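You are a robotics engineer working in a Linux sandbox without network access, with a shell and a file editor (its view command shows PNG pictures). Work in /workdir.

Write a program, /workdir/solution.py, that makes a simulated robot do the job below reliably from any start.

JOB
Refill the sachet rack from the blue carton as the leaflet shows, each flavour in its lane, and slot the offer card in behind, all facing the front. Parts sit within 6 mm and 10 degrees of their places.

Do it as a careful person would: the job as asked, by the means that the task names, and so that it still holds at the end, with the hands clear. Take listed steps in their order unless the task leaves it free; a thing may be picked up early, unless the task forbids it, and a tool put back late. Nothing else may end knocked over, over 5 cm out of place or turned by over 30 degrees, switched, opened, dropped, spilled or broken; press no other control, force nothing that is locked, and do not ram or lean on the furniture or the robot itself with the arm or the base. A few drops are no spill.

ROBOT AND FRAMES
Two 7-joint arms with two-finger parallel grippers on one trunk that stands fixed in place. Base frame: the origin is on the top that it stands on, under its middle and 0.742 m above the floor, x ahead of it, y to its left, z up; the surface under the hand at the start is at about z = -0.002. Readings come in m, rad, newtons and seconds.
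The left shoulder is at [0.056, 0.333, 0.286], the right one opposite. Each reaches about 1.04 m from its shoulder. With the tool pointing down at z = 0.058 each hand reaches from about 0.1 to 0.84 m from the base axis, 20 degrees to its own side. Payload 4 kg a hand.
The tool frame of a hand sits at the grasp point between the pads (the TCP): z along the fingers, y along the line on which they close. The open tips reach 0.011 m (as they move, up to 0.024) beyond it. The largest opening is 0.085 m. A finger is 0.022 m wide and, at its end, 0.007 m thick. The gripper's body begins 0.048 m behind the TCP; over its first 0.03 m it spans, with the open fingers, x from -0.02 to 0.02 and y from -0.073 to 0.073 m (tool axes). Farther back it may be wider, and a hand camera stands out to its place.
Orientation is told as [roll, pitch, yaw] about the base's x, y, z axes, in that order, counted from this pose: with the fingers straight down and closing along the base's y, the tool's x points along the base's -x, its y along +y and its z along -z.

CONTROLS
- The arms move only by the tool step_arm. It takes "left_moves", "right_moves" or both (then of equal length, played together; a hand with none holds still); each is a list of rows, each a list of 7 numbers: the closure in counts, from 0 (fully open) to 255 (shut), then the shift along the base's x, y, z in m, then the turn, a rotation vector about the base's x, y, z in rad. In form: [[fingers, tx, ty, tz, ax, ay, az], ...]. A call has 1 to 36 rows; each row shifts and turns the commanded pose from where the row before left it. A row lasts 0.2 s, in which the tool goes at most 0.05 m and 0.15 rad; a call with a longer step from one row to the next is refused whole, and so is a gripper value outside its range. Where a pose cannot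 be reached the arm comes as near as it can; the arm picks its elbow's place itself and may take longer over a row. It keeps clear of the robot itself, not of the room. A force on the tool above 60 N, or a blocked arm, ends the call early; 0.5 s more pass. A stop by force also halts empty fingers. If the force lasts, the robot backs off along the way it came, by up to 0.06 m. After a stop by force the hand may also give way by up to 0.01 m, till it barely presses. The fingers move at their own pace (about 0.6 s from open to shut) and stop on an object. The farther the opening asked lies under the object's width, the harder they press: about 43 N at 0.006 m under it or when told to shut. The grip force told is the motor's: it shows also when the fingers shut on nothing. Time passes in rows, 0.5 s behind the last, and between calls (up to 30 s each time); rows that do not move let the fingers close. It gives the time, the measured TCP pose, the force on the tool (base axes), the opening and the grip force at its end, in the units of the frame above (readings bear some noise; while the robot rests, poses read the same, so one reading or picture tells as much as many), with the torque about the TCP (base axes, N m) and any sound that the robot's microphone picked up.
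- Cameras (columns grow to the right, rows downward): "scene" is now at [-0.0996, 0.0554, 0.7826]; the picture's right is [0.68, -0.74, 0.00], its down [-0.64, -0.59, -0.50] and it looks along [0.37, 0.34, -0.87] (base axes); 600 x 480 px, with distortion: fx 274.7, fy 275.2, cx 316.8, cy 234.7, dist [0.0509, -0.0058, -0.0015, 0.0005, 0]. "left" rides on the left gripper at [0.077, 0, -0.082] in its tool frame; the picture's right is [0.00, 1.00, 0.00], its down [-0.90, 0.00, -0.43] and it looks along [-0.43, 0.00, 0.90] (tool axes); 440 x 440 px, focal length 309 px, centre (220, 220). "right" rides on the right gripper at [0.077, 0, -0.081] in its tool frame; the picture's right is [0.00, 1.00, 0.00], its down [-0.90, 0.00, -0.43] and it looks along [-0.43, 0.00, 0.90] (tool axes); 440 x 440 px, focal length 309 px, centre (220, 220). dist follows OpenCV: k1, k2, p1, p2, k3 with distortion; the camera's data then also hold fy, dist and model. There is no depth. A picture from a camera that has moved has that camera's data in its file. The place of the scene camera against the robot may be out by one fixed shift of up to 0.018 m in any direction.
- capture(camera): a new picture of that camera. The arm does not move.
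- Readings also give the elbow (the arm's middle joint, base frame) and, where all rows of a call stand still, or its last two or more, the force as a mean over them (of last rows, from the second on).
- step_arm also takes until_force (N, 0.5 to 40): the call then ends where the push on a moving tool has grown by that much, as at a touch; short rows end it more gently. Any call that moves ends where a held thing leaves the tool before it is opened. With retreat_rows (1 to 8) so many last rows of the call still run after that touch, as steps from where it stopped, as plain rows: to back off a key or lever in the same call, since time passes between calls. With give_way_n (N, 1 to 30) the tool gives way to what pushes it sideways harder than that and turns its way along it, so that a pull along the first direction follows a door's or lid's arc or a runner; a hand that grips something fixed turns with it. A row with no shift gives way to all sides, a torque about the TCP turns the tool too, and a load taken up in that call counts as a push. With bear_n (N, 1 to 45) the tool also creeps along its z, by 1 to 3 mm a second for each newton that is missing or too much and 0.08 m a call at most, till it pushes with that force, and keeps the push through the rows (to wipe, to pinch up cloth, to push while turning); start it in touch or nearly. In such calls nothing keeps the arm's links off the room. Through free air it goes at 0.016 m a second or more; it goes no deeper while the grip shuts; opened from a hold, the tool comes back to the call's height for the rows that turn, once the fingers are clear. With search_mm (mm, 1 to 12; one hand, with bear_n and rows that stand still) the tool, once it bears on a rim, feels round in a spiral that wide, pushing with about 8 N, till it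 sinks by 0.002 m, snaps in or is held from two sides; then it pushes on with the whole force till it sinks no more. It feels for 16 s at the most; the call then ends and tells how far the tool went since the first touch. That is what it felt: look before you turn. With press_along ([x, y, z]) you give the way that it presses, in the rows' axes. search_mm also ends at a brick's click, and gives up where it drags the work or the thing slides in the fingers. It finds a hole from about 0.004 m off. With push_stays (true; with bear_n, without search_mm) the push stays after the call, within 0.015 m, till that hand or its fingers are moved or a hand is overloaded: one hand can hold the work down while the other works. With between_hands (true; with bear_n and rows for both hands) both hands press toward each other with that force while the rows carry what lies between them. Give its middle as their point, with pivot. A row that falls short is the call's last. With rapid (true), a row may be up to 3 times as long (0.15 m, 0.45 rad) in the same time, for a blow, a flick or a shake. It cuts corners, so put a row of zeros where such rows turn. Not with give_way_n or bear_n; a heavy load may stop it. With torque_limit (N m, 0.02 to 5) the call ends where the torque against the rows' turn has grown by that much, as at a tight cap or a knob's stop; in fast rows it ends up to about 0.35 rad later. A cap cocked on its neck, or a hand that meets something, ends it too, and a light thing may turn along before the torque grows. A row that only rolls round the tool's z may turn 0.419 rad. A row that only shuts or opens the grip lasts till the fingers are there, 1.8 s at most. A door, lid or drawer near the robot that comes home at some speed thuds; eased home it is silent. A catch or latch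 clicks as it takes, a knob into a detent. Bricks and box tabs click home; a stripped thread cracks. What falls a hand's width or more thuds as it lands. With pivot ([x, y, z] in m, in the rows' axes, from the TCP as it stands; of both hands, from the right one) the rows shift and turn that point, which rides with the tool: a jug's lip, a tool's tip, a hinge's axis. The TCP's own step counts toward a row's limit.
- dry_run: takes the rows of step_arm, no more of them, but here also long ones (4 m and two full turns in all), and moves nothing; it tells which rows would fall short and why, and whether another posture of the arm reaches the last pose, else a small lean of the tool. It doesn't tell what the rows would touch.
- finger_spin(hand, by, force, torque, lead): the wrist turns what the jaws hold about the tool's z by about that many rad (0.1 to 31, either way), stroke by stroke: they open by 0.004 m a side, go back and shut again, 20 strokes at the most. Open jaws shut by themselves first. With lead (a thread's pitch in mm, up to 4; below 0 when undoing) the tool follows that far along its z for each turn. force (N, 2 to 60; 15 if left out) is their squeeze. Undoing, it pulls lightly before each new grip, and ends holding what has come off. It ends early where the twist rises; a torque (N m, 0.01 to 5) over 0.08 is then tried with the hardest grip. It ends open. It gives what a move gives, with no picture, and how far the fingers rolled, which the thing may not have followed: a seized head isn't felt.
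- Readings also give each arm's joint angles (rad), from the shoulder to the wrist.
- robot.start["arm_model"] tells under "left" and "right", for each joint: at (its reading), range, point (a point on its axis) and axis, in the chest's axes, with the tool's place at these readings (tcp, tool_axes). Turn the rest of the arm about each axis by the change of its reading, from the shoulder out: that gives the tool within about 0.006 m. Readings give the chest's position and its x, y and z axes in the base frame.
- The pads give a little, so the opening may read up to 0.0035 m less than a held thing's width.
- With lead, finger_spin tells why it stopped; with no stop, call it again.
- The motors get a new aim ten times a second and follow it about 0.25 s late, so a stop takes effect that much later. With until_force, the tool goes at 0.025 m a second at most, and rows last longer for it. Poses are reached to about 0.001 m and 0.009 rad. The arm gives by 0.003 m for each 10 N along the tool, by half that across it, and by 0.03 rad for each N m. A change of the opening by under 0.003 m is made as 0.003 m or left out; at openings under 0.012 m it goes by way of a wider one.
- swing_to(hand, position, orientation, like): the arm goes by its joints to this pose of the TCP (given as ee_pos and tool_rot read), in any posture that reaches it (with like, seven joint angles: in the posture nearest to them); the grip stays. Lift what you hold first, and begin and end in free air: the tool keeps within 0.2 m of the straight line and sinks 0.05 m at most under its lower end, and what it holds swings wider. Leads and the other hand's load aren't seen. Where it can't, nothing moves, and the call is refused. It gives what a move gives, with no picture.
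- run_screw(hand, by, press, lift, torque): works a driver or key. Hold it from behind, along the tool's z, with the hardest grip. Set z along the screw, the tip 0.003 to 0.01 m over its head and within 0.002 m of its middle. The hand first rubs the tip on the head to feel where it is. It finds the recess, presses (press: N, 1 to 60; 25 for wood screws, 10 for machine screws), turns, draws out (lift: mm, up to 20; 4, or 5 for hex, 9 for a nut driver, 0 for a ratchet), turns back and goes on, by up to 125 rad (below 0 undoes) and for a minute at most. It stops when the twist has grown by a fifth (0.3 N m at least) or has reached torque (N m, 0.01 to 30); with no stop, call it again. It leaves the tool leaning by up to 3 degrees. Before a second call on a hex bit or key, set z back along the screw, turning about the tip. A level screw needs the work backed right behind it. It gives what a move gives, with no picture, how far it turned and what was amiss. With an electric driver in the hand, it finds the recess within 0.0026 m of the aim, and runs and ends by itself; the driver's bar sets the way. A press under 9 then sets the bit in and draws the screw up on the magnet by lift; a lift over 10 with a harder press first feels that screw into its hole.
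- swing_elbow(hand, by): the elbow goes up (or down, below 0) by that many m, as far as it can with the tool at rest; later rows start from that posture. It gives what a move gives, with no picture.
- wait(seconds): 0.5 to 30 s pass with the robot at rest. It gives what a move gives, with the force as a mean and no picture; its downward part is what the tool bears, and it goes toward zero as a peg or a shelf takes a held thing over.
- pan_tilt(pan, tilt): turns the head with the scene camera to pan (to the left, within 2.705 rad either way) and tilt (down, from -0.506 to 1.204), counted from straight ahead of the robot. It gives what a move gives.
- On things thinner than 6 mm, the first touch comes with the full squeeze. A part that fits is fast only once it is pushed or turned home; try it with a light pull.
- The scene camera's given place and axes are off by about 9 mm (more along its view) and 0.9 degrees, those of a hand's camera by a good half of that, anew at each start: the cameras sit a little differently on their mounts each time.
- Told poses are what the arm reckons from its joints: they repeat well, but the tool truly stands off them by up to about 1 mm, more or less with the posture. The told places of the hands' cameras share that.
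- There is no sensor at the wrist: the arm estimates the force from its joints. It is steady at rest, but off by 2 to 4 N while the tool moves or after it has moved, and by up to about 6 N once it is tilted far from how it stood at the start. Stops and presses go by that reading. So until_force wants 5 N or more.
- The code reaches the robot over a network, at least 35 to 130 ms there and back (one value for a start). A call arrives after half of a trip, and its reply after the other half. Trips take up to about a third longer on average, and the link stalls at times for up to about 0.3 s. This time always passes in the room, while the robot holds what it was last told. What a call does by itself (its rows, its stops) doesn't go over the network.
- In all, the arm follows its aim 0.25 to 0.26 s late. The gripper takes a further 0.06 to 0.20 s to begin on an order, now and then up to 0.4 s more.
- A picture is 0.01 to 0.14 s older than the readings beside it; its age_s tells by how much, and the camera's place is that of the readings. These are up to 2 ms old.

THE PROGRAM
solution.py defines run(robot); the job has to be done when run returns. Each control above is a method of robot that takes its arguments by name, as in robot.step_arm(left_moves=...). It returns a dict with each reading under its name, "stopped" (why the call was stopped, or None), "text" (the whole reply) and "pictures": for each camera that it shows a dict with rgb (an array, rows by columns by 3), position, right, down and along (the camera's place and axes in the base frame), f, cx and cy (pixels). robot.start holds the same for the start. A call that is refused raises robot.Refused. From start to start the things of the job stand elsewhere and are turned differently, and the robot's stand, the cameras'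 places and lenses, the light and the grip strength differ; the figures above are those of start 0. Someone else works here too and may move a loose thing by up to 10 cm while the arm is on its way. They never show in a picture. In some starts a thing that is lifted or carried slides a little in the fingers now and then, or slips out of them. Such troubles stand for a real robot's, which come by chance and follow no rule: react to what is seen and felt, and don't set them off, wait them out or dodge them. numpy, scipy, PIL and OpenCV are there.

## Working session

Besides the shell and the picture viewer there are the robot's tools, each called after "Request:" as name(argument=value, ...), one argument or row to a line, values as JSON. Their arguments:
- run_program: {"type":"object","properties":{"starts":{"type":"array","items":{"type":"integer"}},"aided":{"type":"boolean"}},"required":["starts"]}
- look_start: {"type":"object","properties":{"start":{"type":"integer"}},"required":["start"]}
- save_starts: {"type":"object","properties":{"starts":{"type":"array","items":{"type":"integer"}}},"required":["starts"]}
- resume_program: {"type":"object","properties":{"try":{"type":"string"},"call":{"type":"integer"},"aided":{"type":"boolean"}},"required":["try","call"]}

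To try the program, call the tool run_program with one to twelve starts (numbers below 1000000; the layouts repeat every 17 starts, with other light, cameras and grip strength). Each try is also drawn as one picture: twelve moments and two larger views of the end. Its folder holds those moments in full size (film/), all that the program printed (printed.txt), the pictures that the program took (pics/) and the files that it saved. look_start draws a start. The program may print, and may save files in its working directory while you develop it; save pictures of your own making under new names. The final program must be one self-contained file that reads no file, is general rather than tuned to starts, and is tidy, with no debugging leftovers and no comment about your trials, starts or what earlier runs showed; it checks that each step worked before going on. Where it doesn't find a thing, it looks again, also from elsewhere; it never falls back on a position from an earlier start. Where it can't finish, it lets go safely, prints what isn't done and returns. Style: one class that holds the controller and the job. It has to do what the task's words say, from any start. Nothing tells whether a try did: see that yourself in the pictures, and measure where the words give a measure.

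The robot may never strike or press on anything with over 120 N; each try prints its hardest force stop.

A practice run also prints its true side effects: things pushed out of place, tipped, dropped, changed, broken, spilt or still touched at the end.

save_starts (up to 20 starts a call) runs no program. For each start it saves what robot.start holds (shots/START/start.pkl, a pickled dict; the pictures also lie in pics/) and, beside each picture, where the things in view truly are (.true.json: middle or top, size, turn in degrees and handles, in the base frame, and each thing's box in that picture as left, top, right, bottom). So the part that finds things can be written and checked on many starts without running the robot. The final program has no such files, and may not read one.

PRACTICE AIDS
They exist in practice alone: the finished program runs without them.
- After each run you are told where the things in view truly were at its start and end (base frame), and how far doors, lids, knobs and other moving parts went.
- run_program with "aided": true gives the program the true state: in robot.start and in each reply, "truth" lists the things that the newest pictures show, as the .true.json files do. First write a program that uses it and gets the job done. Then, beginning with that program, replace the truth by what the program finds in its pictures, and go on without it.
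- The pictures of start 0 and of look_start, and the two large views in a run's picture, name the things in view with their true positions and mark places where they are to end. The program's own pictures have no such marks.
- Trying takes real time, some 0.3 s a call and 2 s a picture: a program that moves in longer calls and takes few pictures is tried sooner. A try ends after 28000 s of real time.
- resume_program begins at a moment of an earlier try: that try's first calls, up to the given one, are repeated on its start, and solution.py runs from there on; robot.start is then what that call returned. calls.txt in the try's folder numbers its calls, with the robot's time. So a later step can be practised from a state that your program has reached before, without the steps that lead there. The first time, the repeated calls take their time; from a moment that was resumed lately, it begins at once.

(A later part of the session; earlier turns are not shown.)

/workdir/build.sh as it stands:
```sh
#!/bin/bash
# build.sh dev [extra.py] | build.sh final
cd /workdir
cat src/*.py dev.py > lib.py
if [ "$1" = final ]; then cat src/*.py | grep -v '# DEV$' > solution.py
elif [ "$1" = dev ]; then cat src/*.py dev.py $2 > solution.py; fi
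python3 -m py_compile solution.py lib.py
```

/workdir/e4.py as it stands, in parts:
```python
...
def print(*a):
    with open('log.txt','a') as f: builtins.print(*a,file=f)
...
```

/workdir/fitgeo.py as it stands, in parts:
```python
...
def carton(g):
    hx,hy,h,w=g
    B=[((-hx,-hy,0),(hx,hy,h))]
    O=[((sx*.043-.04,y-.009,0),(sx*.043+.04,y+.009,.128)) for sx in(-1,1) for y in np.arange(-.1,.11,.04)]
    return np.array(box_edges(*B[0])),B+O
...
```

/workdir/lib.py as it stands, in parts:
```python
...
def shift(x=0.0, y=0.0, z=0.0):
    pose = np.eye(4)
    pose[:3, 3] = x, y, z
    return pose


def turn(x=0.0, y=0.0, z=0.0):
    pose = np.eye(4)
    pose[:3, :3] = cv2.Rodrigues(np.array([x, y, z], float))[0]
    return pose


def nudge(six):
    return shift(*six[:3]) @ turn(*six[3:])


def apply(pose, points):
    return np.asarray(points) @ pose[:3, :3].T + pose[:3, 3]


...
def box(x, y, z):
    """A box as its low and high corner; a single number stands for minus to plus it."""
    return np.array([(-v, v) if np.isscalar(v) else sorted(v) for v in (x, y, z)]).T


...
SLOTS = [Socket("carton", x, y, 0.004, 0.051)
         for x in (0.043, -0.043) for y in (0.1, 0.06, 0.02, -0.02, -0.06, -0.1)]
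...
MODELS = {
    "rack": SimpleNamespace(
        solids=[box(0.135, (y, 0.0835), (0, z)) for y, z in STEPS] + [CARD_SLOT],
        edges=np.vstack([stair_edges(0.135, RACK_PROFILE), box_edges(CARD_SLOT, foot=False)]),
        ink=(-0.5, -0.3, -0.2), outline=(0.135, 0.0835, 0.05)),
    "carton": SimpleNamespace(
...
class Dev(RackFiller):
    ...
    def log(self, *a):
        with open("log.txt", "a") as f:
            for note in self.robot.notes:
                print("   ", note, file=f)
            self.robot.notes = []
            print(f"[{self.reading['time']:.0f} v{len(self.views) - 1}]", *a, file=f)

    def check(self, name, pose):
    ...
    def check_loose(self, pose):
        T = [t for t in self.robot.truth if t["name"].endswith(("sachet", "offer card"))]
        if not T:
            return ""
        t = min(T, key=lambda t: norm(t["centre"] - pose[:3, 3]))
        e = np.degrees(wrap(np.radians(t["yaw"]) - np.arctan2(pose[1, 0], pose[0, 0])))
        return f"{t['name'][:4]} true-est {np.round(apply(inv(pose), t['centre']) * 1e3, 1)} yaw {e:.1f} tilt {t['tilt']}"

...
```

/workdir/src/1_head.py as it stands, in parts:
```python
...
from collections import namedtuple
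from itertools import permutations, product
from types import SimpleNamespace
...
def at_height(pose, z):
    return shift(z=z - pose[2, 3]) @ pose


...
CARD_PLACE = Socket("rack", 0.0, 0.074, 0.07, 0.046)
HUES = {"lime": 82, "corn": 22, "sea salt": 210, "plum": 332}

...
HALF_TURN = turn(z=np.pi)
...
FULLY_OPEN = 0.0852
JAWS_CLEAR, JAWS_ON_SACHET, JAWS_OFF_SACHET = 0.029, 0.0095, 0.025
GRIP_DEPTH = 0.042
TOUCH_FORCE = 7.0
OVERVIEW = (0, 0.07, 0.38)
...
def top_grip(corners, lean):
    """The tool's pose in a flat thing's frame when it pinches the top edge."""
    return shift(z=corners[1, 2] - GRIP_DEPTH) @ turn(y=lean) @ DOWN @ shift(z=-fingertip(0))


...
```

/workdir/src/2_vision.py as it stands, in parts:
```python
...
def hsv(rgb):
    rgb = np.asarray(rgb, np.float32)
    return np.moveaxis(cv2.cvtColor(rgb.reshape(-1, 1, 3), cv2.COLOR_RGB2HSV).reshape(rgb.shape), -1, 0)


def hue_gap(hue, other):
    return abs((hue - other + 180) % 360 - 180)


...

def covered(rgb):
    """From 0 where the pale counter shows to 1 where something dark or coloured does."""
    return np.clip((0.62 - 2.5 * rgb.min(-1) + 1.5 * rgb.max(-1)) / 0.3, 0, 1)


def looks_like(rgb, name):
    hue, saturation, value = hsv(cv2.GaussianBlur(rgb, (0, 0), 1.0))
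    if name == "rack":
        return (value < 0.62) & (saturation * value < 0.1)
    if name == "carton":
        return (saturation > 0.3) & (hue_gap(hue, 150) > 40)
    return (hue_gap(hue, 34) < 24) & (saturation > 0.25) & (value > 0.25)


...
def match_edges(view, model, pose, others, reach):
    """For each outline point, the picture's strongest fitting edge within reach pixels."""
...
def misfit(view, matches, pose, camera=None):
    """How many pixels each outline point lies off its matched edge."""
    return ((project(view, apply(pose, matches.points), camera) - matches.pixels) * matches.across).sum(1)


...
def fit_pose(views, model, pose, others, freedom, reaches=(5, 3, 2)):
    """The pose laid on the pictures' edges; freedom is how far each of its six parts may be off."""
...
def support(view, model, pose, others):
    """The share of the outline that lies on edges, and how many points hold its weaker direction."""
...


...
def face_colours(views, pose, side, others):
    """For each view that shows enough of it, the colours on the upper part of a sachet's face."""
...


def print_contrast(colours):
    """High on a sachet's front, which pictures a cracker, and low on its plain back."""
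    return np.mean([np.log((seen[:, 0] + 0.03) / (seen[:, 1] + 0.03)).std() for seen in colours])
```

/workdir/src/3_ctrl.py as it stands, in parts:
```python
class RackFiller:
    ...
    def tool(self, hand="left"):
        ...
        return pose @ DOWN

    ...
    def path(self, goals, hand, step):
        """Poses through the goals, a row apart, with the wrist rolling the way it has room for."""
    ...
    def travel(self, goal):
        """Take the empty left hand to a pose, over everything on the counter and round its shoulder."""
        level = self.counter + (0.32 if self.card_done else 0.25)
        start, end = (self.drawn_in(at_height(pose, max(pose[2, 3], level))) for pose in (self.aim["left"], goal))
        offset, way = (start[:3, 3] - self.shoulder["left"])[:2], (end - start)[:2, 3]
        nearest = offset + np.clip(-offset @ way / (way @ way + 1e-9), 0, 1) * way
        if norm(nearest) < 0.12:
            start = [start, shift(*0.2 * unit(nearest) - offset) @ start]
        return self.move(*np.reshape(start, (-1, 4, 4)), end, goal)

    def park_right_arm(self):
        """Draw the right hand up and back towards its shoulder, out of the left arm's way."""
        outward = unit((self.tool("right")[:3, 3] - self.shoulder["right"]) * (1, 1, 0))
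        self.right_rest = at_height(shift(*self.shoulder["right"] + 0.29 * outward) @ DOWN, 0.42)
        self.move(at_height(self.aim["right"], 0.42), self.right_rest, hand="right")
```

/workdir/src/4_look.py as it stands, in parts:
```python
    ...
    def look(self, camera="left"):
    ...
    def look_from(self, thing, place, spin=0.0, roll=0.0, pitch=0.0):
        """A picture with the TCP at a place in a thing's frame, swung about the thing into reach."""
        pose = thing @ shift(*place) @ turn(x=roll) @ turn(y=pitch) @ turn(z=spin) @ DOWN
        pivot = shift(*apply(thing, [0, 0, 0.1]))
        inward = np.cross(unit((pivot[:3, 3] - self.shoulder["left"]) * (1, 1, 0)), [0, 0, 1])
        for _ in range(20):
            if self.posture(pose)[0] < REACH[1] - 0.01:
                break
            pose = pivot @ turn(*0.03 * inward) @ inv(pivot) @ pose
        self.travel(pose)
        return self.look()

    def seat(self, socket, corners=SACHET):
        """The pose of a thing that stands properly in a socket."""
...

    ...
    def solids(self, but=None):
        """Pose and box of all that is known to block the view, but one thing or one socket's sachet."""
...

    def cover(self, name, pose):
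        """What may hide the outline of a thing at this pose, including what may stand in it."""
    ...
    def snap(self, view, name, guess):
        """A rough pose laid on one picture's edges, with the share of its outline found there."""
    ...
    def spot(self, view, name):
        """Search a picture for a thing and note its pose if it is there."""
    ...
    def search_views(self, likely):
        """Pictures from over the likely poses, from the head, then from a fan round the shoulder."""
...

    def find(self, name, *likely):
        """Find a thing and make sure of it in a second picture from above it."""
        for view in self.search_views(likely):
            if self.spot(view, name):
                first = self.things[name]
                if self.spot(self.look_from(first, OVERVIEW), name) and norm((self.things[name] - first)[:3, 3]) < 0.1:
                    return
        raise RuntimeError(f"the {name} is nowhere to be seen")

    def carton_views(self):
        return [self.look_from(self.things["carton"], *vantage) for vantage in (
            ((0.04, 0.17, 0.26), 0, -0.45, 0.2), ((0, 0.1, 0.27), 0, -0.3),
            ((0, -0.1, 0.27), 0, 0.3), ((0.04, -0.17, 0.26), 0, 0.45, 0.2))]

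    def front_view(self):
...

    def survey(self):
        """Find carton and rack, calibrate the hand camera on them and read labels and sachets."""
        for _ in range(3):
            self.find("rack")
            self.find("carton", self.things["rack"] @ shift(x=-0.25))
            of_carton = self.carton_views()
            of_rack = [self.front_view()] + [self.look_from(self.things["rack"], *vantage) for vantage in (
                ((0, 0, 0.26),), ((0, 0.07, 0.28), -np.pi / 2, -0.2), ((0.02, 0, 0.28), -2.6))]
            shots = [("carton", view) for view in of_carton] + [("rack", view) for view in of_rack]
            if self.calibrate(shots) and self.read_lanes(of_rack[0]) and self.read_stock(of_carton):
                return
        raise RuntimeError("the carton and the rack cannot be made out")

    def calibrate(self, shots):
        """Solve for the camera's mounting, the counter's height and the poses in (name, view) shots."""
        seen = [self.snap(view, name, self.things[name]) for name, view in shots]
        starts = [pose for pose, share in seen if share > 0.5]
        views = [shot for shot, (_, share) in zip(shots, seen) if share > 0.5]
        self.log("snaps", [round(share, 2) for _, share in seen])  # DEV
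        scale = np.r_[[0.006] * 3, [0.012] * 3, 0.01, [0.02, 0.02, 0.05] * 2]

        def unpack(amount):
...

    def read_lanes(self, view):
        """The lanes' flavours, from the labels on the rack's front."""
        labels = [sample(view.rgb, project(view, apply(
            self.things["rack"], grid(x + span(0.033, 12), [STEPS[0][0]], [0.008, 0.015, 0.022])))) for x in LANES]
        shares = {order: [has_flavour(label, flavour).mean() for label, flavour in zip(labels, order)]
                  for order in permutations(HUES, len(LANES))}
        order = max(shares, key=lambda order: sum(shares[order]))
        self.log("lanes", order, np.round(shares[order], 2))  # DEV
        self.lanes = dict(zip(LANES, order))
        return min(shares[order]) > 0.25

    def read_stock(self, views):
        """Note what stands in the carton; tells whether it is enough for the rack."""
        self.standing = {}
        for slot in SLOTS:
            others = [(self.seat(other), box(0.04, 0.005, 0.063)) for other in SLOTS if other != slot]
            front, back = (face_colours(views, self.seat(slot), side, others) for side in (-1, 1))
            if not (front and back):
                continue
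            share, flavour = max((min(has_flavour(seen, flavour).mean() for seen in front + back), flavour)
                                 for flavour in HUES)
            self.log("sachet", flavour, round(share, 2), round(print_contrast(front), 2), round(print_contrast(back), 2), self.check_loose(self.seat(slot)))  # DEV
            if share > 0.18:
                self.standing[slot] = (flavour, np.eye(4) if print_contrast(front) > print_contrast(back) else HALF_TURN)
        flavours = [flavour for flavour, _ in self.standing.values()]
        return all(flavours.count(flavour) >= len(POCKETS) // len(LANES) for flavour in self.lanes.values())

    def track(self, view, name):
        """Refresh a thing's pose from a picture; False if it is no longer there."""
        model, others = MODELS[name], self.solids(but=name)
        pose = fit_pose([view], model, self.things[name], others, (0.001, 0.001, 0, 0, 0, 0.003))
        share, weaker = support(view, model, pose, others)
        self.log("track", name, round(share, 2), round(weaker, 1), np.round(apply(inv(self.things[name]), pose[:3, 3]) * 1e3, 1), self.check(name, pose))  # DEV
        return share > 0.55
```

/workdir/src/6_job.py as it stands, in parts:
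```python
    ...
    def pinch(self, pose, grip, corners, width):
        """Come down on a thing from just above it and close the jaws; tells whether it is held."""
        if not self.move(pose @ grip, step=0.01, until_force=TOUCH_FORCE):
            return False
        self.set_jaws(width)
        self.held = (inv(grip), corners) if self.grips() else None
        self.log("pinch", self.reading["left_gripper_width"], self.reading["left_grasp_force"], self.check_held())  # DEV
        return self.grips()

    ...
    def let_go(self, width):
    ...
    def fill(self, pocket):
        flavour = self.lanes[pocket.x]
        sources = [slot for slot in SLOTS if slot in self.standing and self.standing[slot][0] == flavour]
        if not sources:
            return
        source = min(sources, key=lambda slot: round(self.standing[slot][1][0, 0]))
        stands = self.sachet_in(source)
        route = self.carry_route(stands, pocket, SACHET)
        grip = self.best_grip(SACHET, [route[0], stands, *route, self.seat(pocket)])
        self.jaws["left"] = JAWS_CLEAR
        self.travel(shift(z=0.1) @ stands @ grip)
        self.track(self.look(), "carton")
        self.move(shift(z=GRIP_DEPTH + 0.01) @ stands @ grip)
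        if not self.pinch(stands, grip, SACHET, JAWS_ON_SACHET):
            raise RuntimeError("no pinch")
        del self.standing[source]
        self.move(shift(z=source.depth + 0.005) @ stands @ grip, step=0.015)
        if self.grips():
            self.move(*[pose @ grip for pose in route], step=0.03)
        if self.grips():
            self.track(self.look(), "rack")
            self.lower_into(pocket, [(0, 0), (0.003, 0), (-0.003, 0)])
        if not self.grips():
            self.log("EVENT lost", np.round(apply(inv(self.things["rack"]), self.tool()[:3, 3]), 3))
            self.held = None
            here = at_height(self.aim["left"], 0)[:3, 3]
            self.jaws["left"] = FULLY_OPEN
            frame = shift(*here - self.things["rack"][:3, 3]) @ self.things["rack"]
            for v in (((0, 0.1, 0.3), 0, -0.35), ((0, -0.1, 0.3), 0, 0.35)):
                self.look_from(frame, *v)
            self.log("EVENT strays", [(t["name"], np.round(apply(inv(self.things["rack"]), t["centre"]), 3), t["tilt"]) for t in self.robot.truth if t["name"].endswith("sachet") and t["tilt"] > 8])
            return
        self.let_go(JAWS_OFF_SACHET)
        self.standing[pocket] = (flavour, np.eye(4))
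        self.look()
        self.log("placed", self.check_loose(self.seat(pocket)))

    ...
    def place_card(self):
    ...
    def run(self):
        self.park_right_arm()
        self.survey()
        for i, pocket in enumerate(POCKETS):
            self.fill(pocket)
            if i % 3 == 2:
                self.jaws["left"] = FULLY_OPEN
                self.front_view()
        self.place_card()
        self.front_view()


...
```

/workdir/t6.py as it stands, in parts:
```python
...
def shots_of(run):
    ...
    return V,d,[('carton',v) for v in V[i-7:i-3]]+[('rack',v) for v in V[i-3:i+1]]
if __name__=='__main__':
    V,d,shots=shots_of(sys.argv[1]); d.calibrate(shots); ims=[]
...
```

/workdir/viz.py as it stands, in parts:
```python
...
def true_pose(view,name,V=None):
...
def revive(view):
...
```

View /workdir/v/a.png

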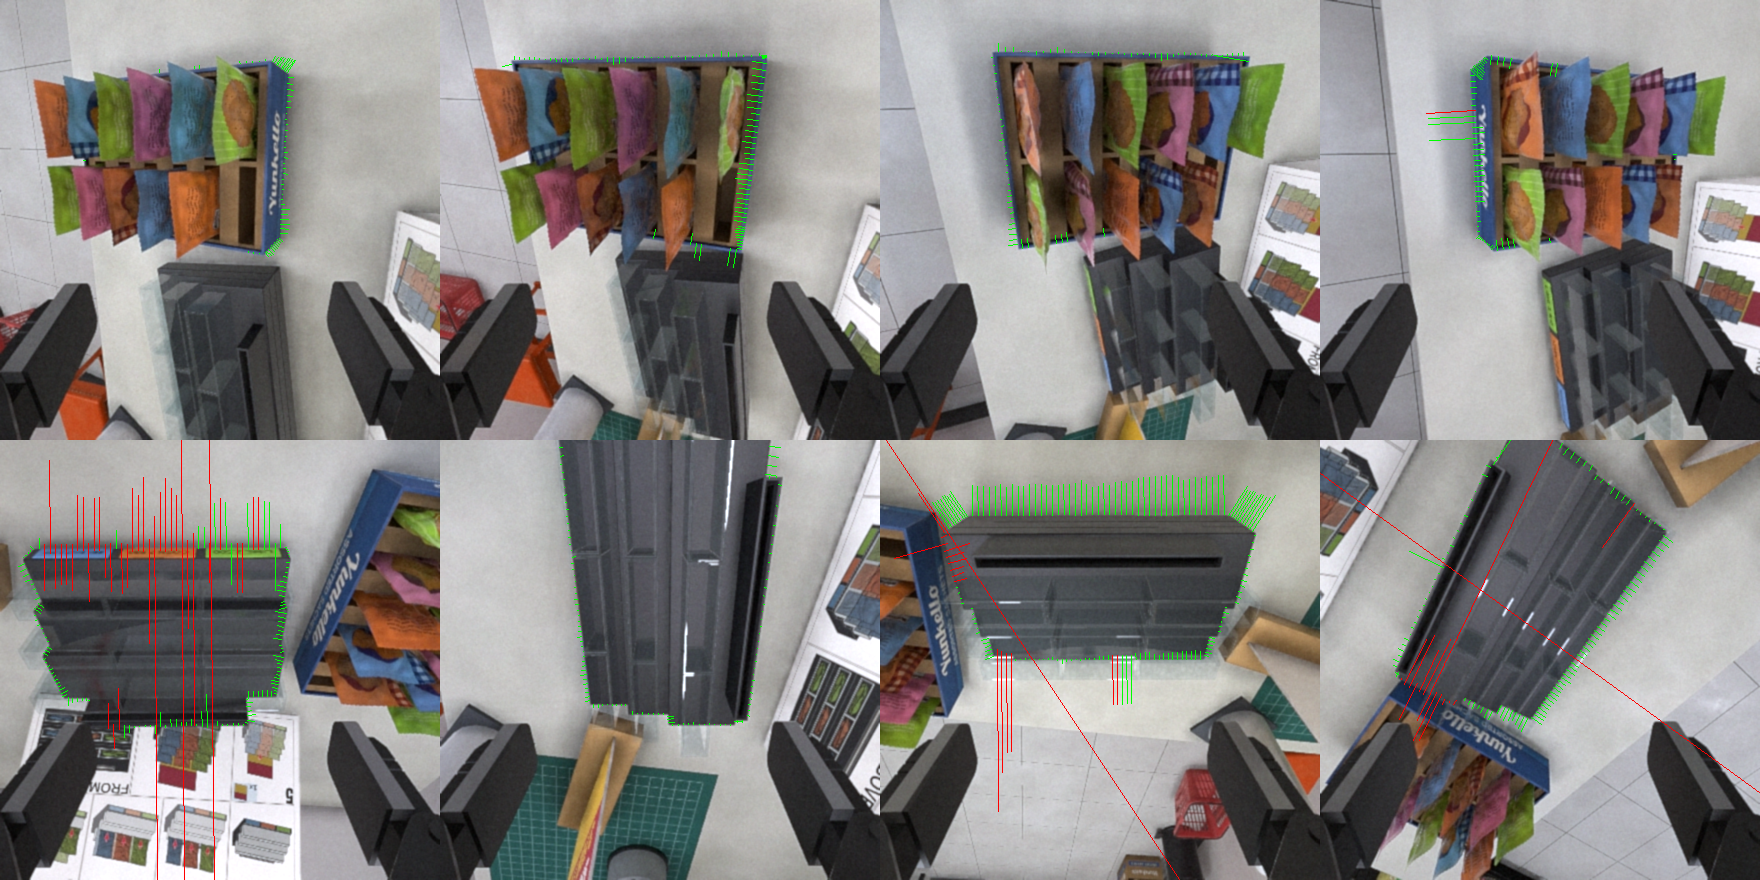

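```bash
cd /workdir && cat > t7.py <<'EOF'
from t6 import *
import glob
def carton_truth(V):
    T=true_pose(V[0],'carton',V)
    P=np.array([t['centre'] for t in max((v.truth for v in V[:11]),key=len) if t['name'].endswith('sachet')])
    S=np.array([[s.x,s.y,0] for s in SLOTS]); L=S[[norm((S-p)[:,:2],axis=1).argmin() for p in apply(inv(T),P)]]
    x=least_squares(lambda x:(apply(T@shift(*x[:2])@turn(z=x[2]),L)-P)[:,:2].ravel(),np.zeros(3)).x
    return T@shift(*x[:2])@turn(z=x[2])
def cal(d,shots,seen,lens):
    scale=np.r_[[0.006]*3,[0.012]*3,0.01,[0.02,0.02,0.05]*2,lens]
    starts=[p for p,s in seen]
    def unpack(a):
        v=a*scale
        return nudge(v[:6]),{n:d.things[n]@shift(x,y,v[6])@turn(z=w) for n,(x,y,w) in zip(("rack","carton"),v[7:13].reshape(2,3))},v[13:]
    def mod(v,m,l): return SimpleNamespace(**{**vars(v),'camera':v.told@m,'focal':v.focal*(1+l[0])*[1,1+l[4]],'centre':v.centre+l[1:3],'dist':(l[3],0)})
    def res(a):
        m,P,l=unpack(a)
        return np.concatenate([a]+[misfit(mod(v,m,l),k,P[n])[k.found] for (n,v),k in zip(shots,matched)])
    x=np.zeros(len(scale)); cur=[v for n,v in shots]
    for reach,tol in ((3,1),(3,.5),(2,.3)):
        matched=[match_edges(v,MODELS[n],p,d.cover(n,p),reach) for (n,_),v,p in zip(shots,cur,starts)]
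        r=least_squares(res,x,loss='soft_l1',f_scale=tol,max_nfev=40); x=r.x
        m,P,l=unpack(x); starts=[P[n] for n,v in shots]; cur=[mod(v,m,l) for n,v in shots]
    return x*scale,P,np.median(abs(r.fun))
if __name__=='__main__':
  for run in sorted(glob.glob('runs/010_*'))[:12]:
    V,d,shots=shots_of(run[5:]); C=carton_truth(V); seen=[d.snap(v,n,d.things[n]) for n,v in shots]
    o=[]
    for lens in ([0,0,0,0,0],[.02,0,0,.05,0],[.02,5,5,.05,.01]):
        x,P,c=cal(d,shots,seen,lens); e=inv(C)@P['carton']
        o.append(f"{c:.2f} {np.round(e[:3,3]*1e3,1)} {np.degrees(e[1,0]):.2f} {np.round(x[13:],3) if lens[0] else ''}")
    print(run[14:],shots[0][1].focal[0],re.sub(' +',' ',' | '.join(o))) if (re:=__import__('re')) else 0
EOF
python3 t7.py
```

```text
12 308.9 0.23 [-0.7 -0.6 -0.8] -0.24 | 0.22 [-0.8 -0.5 -0.9] -0.26 [-0.018 0. 0. -0.007 0. ] | 0.20 [-1.1 -0.5 -1. ] -0.26 [-0.019 0.1 -1.306 0.002 -0.004]
13 308.9 0.28 [-0.8 0.7 -0.6] -1.38 | 0.31 [-0.8 0.8 -0.8] -1.42 [-0.011 0. 0. -0.002 0. ] | 0.35 [-1.7 0.9 -0.9] -1.48 [-0.011 -0.013 -1.315 0.007 -0.006]
14 308.9 0.27 [ 0.1 0.3 -1.1] -0.12 | 0.19 [ 0.1 0.3 -1.1] -0.21 [-0.019 0. 0. -0.012 0. ] | 0.16 [-0.1 0.3 -1.1] -0.27 [-0.015 -0.474 -0.272 -0.007 -0.004]
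15 308.9 0.27 [-0.6 0. 0.2] -0.04 | 0.24 [-0.6 0.2 0.1] -0.10 [-0.016 0. 0. -0.01 0. ] | 0.23 [-1. 0.2 -0.2] -0.20 [-0.019 0.073 -1.943 0.001 -0.002]
16 308.9 0.24 [-0.6 0.5 -1.4] -0.15 | 0.24 [-0.5 0.6 -1.5] -0.17 [-0.011 0. 0. -0.002 0. ] | 0.21 [-0.7 0.6 -1.5] -0.22 [-0.012 -0.27 -2.26 0.006 -0.002]
17 308.9 0.20 [-1.1 0.4 -0.6] 0.10 | 0.19 [-1.1 0.4 -0.8] 0.05 [-0.018 0. 0. -0.008 0. ] | 0.18 [-1.3 0.4 -0.8] 0.02 [-0.018 -0.281 -1.536 -0. -0.004]
18 308.9 0.24 [-1.2 -1.1 -1.3] 0.54 | 0.21 [-1.2 -1. -1.5] 0.49 [-0.021 0. 0. -0.007 0. ] | 0.16 [-1.5 -1. -1.5] 0.45 [-0.022 1.361 -0.787 -0.004 -0.004]
19 308.9 0.27 [-0.3 0.1 -0.4] 1.12 | 0.24 [-0.3 0.1 -0.6] 1.01 [-0.014 -0. 0. -0.004 0. ] | 0.24 [-0.3 0.1 -0.6] 0.97 [-0.015 -0.498 -1.242 0.002 -0.001]
21 308.9 0.21 [ 0. 0.9 -1. ] -0.03 | 0.19 [ 0. 1. -0.9] -0.09 [-0.014 0. 0. -0.012 0. ] | 0.18 [-0.1 0.9 -1. ] -0.10 [-0.018 0.542 -2.266 -0.007 0. ]
22 308.9 0.20 [-0.1 -0.2 -1.1] -0.02 | 0.18 [-0.2 -0. -1.2] -0.03 [-0.017 0. 0. -0.013 0. ] | 0.15 [-0.4 -0.1 -1.3] -0.10 [-0.018 0.213 -1.278 -0.005 -0.004]
23 308.9 0.23 [-0.4 0.6 -0.1] 0.26 | 0.21 [-0.3 0.6 -0.2] 0.20 [-0.019 0. 0. -0.013 0. ] | 0.17 [-0.6 0.6 -0.2] 0.12 [-0.017 -0.796 -1.407 -0.004 -0.004]
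24 308.9 0.22 [-0.7 -0.2 -0.7] 0.47 | 0.18 [-0.7 -0.2 -0.7] 0.40 [-0.017 0. 0. -0.013 0. ] | 0.16 [-0.9 -0.2 -0.7] 0.36 [-0.015 -0.448 -0.215 -0.008 -0.004]
```

```bash
cd /workdir && cat > t8.py <<'EOF'
from t7 import *
import re
for run in sorted(glob.glob('runs/010_*'))[:12]:
    V,d,shots=shots_of(run[5:]); C=carton_truth(V); R=true_pose(V[0],'rack',V)
    i=[k for k,v in enumerate(V) if v is shots[0][1]][0]
    o=[]
    for views,lens in ((V[i:i+8],[0]*5),([v for v in V[:i+8] if v.hand],[0]*5),([v for v in V[:i+8] if v.hand],[.02,0,0,0,0])):
        sh=[(n,v) for v in views for n in ('rack','carton')]
        for v in views:
            if not hasattr(v,'sn'): v.sn={n:d.snap(v,n,d.things[n]) for n in ('rack','carton')}
        sh=[(n,v) for n,v in sh if v.sn[n][1]>.6]
        x,P,c=cal(d,sh,[v.sn[n] for n,v in sh],lens); e=inv(C)@P['carton']; r=inv(R)@P['rack']
        o.append(f"{len(sh)} {c:.2f} {np.round(e[:3,3]*1e3,1)} {np.degrees(e[1,0]):.2f} {np.round(r[:2,3]*1e3,1)} {np.round(x[13],3) if lens[0] else ''}")
    print(run[14:],re.sub(' +',' ',' | '.join(o)))
EOF
python3 t8.py
```

```text
12 15 0.37 [-1.3 -0.6 -0.6] 0.08 [0. 0.2] | 20 0.30 [-1.2 -0.6 -0.4] 0.09 [-0.1 0.1] | 20 0.30 [-1.3 -0.6 -0.4] 0.11 [-0.1 0. ] -0.009
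13 14 0.49 [-0.7 0.8 0.4] 0.13 [0.7 1.7] | 19 0.41 [-0.9 0.8 -0.8] 0.15 [1. 1.4] | 19 0.42 [-1.1 0.8 -0.7] 0.17 [0.9 1.1] -0.015
14 15 0.34 [-0.3 0.3 -1.5] -0.07 [1.1 0.1] | 20 0.25 [-0.4 0.2 -1.5] -0.01 [0.9 0.1] | 20 0.25 [-0.4 0.2 -1.6] 0.01 [0.9 0. ] -0.007
15 15 0.37 [-1.6 0.3 -0.5] -0.23 [0.4 0.1] | 20 0.29 [-1.6 0.2 -0.3] -0.18 [0.3 0. ] | 20 0.29 [-1.6 0.2 -0.3] -0.15 [ 0.3 -0. ] -0.007
16 14 0.29 [-0.8 0.5 -1.4] 0.02 [0.2 0.5] | 19 0.30 [-0.8 0.6 -1.3] 0.01 [0.2 0.4] | 19 0.30 [-0.9 0.6 -1.3] -0.00 [0.2 0.4] -0.009
17 14 0.24 [-1. 0.5 -0.4] -0.08 [-0.1 0.4] | 20 0.19 [-1. 0.4 -0.5] -0.05 [-0.2 0.3] | 20 0.18 [-1.1 0.4 -0.5] -0.03 [-0.2 0.3] -0.006
18 11 0.24 [-1.3 -1.1 -1.5] 0.21 [-0.1 -0.4] | 18 0.22 [-1.2 -1. -1.6] 0.19 [-0.3 -0.5] | 18 0.25 [-1.3 -1. -1.6] 0.19 [-0.3 -0.5] -0.005
19 14 0.51 [-0.7 0.3 -1.6] 0.10 [ 0.2 -0.7] | 19 0.38 [-1.2 0.3 -1.3] 0.06 [ 0.1 -0.6] | 19 0.37 [-1.4 0.2 -1.5] 0.03 [ 0.2 -0.7] -0.011
21 14 0.29 [-0.4 0.9 -1. ] -0.05 [0.4 0.3] | 18 0.25 [-0.5 1. -1. ] -0.05 [0.4 0.3] | 18 0.25 [-0.4 0.9 -0.9] -0.02 [0.4 0.1] -0.011
22 14 0.21 [ 0. -0.2 -1. ] -0.06 [ 0.3 -0.4] | 19 0.15 [ 0. -0.2 -0.9] -0.03 [ 0.2 -0.4] | 19 0.16 [-0. -0.2 -0.9] -0.02 [ 0.1 -0.4] -0.004
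23 12 0.33 [-0.6 0.5 -0.3] 0.05 [ 0.6 -0.3] | 17 0.27 [-0.6 0.6 -0.2] 0.05 [ 0.5 -0.3] | 17 0.26 [-0.6 0.6 -0.2] 0.06 [ 0.5 -0.3] -0.006
24 15 0.34 [-0.9 -0.1 -0.9] 0.00 [0.8 0.5] | 20 0.28 [-1. -0.2 -0.9] 0.07 [0.7 0.4] | 20 0.25 [-1. -0.2 -0.9] 0.06 [0.6 0.4] -0.011
```

```bash
cd /workdir && cat > t9.py <<'EOF'
from t6 import *
import glob,collections
names=[None,'corn','sea','corn','plum','lime','lime','sea','plum','lime','sea','corn']
S=collections.defaultdict(list)
for run in sorted(glob.glob('runs/010_*')+glob.glob('runs/009_*')):
    V,d,shots=shots_of(run[5:]); i=[k for k,v in enumerate(V) if v is shots[-1][1]][0]; e=revive(V[i+1])
    views=[v for n,v in shots[:4]]
    for v in views: v.camera=v.told@e.mount
    for slot,n in zip(SLOTS,names):
        if not n: continue
        others=[(e.seat(o),box(.04,.005,.063)) for o in SLOTS if o!=slot]
        f,b=sorted((face_colours(views,e.seat(slot),s,others) for s in (-1,1)),key=print_contrast,reverse=True)
        h=hsv(np.median(np.vstack(b),0))
        S[n].append([(h[0]+60)%360-60,h[1],h[2],print_contrast(f)/print_contrast(b),print_contrast(f),print_contrast(b)])
for n in S: print(n,*[np.round(np.percentile(np.array(S[n])[:,k],[0,5,50,95,100]),2) for k in range(6)],sep='\n   ')
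EOF
python3 t9.py | tr -s ' ' | paste - - - - - - -
```

```text
corn	 [16.33 18.84 24.14 29.2 31.53]	 [0.55 0.58 0.7 0.82 0.84]	 [0.46 0.51 0.62 0.83 0.87]	 [1.67 1.75 3.02 4.64 5.6 ]	 [0.09 0.09 0.12 0.15 0.17]	 [0.02 0.02 0.04 0.08 0.09]
sea	 [184.6 191.98 214.97 223.67 230.44]	 [0.22 0.25 0.37 0.45 0.46]	 [0.3 0.33 0.46 0.62 0.64]	 [2.36 2.76 3.28 4.75 5.45]	 [0.17 0.18 0.25 0.32 0.34]	 [0.04 0.05 0.07 0.1 0.11]
plum	 [-33.82 -31.19 -17.35 -1.69 -0.57]	 [0.33 0.35 0.43 0.53 0.53]	 [0.39 0.39 0.5 0.63 0.64]	 [1.74 1.77 2.16 2.5 2.6 ]	 [0.06 0.07 0.08 0.1 0.12]	 [0.03 0.03 0.04 0.05 0.05]
lime	 [66.46 67.73 74. 86.86 87.82]	 [0.53 0.53 0.61 0.77 0.79]	 [0.4 0.42 0.51 0.67 0.75]	 [4.22 4.7 5.66 7.73 8.06]	 [0.2 0.2 0.24 0.31 0.32]	 [0.03 0.03 0.04 0.06 0.06]
```

```bash
cd /workdir && python3 - <<'EOF'
def sub(p,*pairs):
    s=open(p).read()
    for a,b in pairs:
        if isinstance(a,tuple):
            i=s.index(a[0]); j=s.index(a[1],i) if a[1] else len(s); s=s[:i]+b+s[j:]
        else:
            assert a in s,(p,a); s=s.replace(a,b)
    open(p,'w').write(s)
import inspect
open('ed.py','w').write('''def sub(p,*pairs):
    s=open(p).read()
    for a,b in pairs:
        if isinstance(a,tuple):
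            i=s.index(a[0]); j=s.index(a[1],i) if a[1] else len(s); s=s[:i]+b+s[j:]
        else:
            assert a in s,(p,a); s=s.replace(a,b)
    open(p,'w').write(s)
''')
sub('src/1_head.py',
 ('HUES = {"lime": 82, "corn": 22, "sea salt": 210, "plum": 332}','HUES = {"lime": (58, 110), "corn": (8, 40), "sea salt": (175, 240), "plum": (-52, 8)}'),
 ('return shift(z=corners[1, 2] - GRIP_DEPTH) @','return shift(z=corners[1, 2] - GRIP_DEPTH + 0.02 * abs(lean)) @'),
 ('GRIP_DEPTH = 0.042','GRIP_DEPTH = 0.041'))
sub('src/2_vision.py',
 (('def hue_gap','def covered'),'''def hue_within(hue, low, high):
    return (hue - low) % 360 < high - low


def has_flavour(rgb, flavour):
    hue, saturation, value = hsv(rgb)
    return hue_within(hue, *HUES[flavour]) & (saturation > 0.17) & (value > 0.15)


'''),('(hue_gap(hue, 150) > 40)','~hue_within(hue, 110, 190)'),('(hue_gap(hue, 34) < 24)','hue_within(hue, 10, 58)'))
sub('src/3_ctrl.py',
 ('    def park_right_arm','''    def raise_elbow(self):
        """The elbow drifts sideways near the shoulder; lift it before the arm winds itself up."""
        if abs(self.reading["left_joint angles"][2]) > 0.45:
            self.log("elbow", self.reading["left_joint angles"])  # DEV
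            with suppress(self.robot.Refused):
                self.reading = self.robot.swing_elbow(hand="left", by=0.2)
            self.log("elbow", self.reading["left_joint angles"], np.round(self.tool()[:3, 3] - self.aim["left"][:3, 3], 4), self.reading["text"][:80])  # DEV

    def park_right_arm'''),
 ('''        return self.move(*np.reshape(start, (-1, 4, 4)), end, goal)
''','''        return self.move(*np.reshape(start, (-1, 4, 4)), end, goal)
'''))
sub('src/1_head.py',('from itertools','from contextlib import suppress\nfrom itertools'))
sub('src/4_look.py',
 (('    def find(','    def carton_views'),'''    def find(self, name, *likely):
        """Find a thing and make sure of it in a second picture from above, which it returns."""
        for view in self.search_views(likely):
            if self.spot(view, name):
                first = self.things[name]
                view = self.look_from(first, OVERVIEW)
                if self.spot(view, name) and norm((self.things[name] - first)[:3, 3]) < 0.1:
                    return view
        raise RuntimeError(f"the {name} is nowhere to be seen")

'''),
 (('            self.find("rack")\n','        raise RuntimeError("the carton and the rack cannot'),'''            overviews = [self.find("rack"), self.find("carton", self.things["rack"] @ shift(x=-0.25))]
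            of_carton = self.carton_views()
            of_rack = [self.front_view()] + [self.look_from(self.things["rack"], *vantage) for vantage in (
                ((-0.14, -0.03, 0.28),), ((-0.02, 0, 0.25),), ((-0.06, 0.07, 0.29), -np.pi / 2, -0.2),
                ((0.02, 0, 0.27), -2.8))]
            if (self.calibrate(overviews + of_carton + of_rack)
                    and self.read_lanes(of_rack[0]) and self.read_stock(of_carton)):
                return
'''),
 (('    def calibrate','    def read_lanes'),'''    def calibrate(self, views):
        """Solve for the camera's mounting, the counter's height and the poses of rack and carton."""
        names = ("rack", "carton")
        snapped = [(name, view, *self.snap(view, name, self.things[name])) for name, view in product(names, views)]
        shots = [(name, view) for name, view, _, share in snapped if share > 0.6]
        starts = [pose for _, _, pose, share in snapped if share > 0.6]
        scale = np.r_[[0.006] * 3, [0.012] * 3, 0.01, [0.02, 0.02, 0.05] * 2]

        def unpack(amount):
            values = amount * scale
            return nudge(values[:6]), {name: self.things[name] @ shift(x, y, values[6]) @ turn(z=yaw)
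                                       for name, (x, y, yaw) in zip(names, values[7:].reshape(2, 3))}

        def residuals(amount):
            mount, poses = unpack(amount)
            return np.concatenate([amount] + [misfit(view, matches, poses[name], view.told @ mount)[matches.found]
                                              for (name, view), matches in zip(shots, matched)])

        solution = np.zeros(len(scale))
        for reach, tolerance in ((3, 1.0), (3, 0.5), (2, 0.3)):
            matched = [match_edges(view, MODELS[name], pose, self.cover(name, pose), reach)
                       for (name, view), pose in zip(shots, starts)]
            solution = least_squares(residuals, solution, loss="soft_l1", f_scale=tolerance, max_nfev=30).x
            mount, poses = unpack(solution)
            starts = [poses[name] for name, _ in shots]
            for view in views:
                view.camera = view.told @ mount
        agreeing = [name for name, view in shots
                    if support(view, MODELS[name], poses[name], self.cover(name, poses[name]))[0] > 0.55]
        self.log("calibrated", np.round(solution[:7], 1), len(shots), [agreeing.count(n) for n in names], self.check("rack", poses["rack"]), self.check("carton", poses["carton"]))  # DEV
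        if min(agreeing.count(name) for name in names) < 5 or abs(solution[:6]).max() > 4:
            return False
        self.mount, self.counter = mount, poses["rack"][2, 3]
        self.things.update(poses)
        return True

'''),
 (('            front, back = (face','        flavours = [flavour for'),'''            faces = [face_colours(views, self.seat(slot), side, others) for side in (-1, 1)]
            if not all(faces):
                continue
            back, front = sorted(faces, key=print_contrast)
            flavour = max(HUES, key=lambda flavour: flavour_share(back, flavour))
            self.log("sachet", flavour, round(flavour_share(back, flavour), 2), round(flavour_share(front, flavour), 2), round(print_contrast(front) / print_contrast(back), 2), self.check_loose(self.seat(slot)))  # DEV
            if flavour_share(back, flavour) > 0.5 and flavour_share(front, flavour) > 0.15:
                self.standing[slot] = (flavour, np.eye(4) if front is faces[0] else HALF_TURN)
'''),
 (('    def track',None),'''    def still_there(self, view, name):
        """Whether a picture shows a thing's outline where it was."""
        model, others = MODELS[name], self.solids(but=name)
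        pose = fit_pose([view], model, self.things[name], others, (0.001, 0.001, 0, 0, 0, 0.0005), (4, 2))
        share, weaker = support(view, model, pose, others)
        self.log("track", name, round(share, 2), round(weaker, 1), np.round(apply(inv(self.things[name]), pose[:3, 3]) * 1e3, 1), self.check(name, pose))  # DEV
        return share > 0.45

'''))
s=open('src/2_vision.py').read().replace('def print_contrast','''def flavour_share(colours, flavour):
    return has_flavour(np.vstack(colours), flavour).mean()


def print_contrast''');open('src/2_vision.py','w').write(s)
sub('src/6_job.py',('self.track(','self.still_there('),
 ('''        if not self.move(pose @ grip, step=0.01, until_force=TOUCH_FORCE):
            return False
''','''        self.move(pose @ grip, step=0.01, until_force=TOUCH_FORCE)
        if norm((self.tool() - pose @ grip)[:3, 3]) > 0.008:
            return False
'''),('(inv(grip), corners) if','(inv(self.aim["left"]) @ pose, corners) if'),
 ('key=lambda slot: round(self.standing[slot][1][0, 0]))','''key=lambda slot: self.standing[slot][1][0, 0]
                     - norm(self.seat(slot)[:3, 3] - self.shoulder["left"]))'''),
 ('''        self.still_there(self.look(), "carton")
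''','''        self.raise_elbow()
        self.still_there(self.look(), "carton")
'''),
 (('            self.log("EVENT lost", np','        self.let_go(JAWS_OFF_SACHET)'),'''            self.log("EVENT lost", flavour, np.round(apply(inv(self.things["rack"]), self.tool()[:3, 3]), 3))
            self.held = None
            self.jaws["left"] = FULLY_OPEN
            frame = at_height(shift(*(self.aim["left"] - self.things["rack"])[:3, 3]) @ self.things["rack"], self.counter)
            for v in (((0.02, 0.12, 0.33), 0, -0.3, 0.2), ((-0.1, 0, 0.33),), ((0.02, -0.12, 0.33), 0, 0.3, 0.2), ((0.13, 0, 0.33), 0, 0, 0.45)):
                self.look_from(frame, *v)
            self.log("EVENT strays", [(t["name"], np.round(apply(inv(self.things["rack"]), t["centre"]), 3), t["tilt"]) for t in self.robot.truth if t["name"].startswith(flavour) and t["tilt"] > 8])
            return
'''),
 ('''        self.look()
        self.log("placed", self.check_loose(self.seat(pocket)))''','''        self.look_from(self.things["rack"], (pocket.x, pocket.y + 0.08, 0.28), 0, -0.3)
        self.log("placed", self.check_loose(self.seat(pocket)))'''),
 (('            if i % 3 == 2','        self.place_card()'),''),
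 ('[(0, 0), (0.003, 0), (-0.003, 0)])','[(0, 0), (0.006, 0), (-0.008, 0)])'))
EOF
cat > x_drop.py <<'EOF'


def with_drops(dev, count=3, among=9, card=False):
    """Practice only: lets go of the held thing at a random moment of some carries."""
    rng = np.random.default_rng(int(abs(np.sum(dev.robot.start["pictures"]["scene"]["rgb"], dtype=np.int64))) % 99991)
    plan = {9} if card else {int(rng.integers(3)) * 3 + lane for lane in rng.permutation(3)[:count]}
    state = dict(n=-1, held=None)
    real = dev.move

    def move(*goals, **k):
        if dev.held is not None and dev.held is not state["held"]:
            state["held"] = dev.held
            state["n"] = sum(s.thing == "rack" for s in dev.standing) if hasattr(dev, "stray") else state["n"] + 1
        if dev.held is not None and len(goals) >= 3 and state["n"] in plan:
            plan.discard(state["n"])
            rows = dev.rows(dev.path(goals, "left", k.get("step", 0.04)), "left")
            rows = rows[:int(rng.integers(3, len(rows) + 1))]
            for row in rows[-3:]:
                row[0] = 180
            rows += [[rows[0][0] if len(rows) > 3 else 227, 0, 0, 0, 0, 0, 0]] * 3
            for i in range(0, len(rows), 36):
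                dev.reading = dev.robot.step_arm(left_moves=rows[i:i + 36])
            dev.aim["left"] = dev.tool()
            return False
        return real(*goals, **k)
    dev.move = move


def EXPERIMENT(dev):
    with_drops(dev)
    dev.run()
EOF
./build.sh dev x_drop.py
```

```text
(no output)
```

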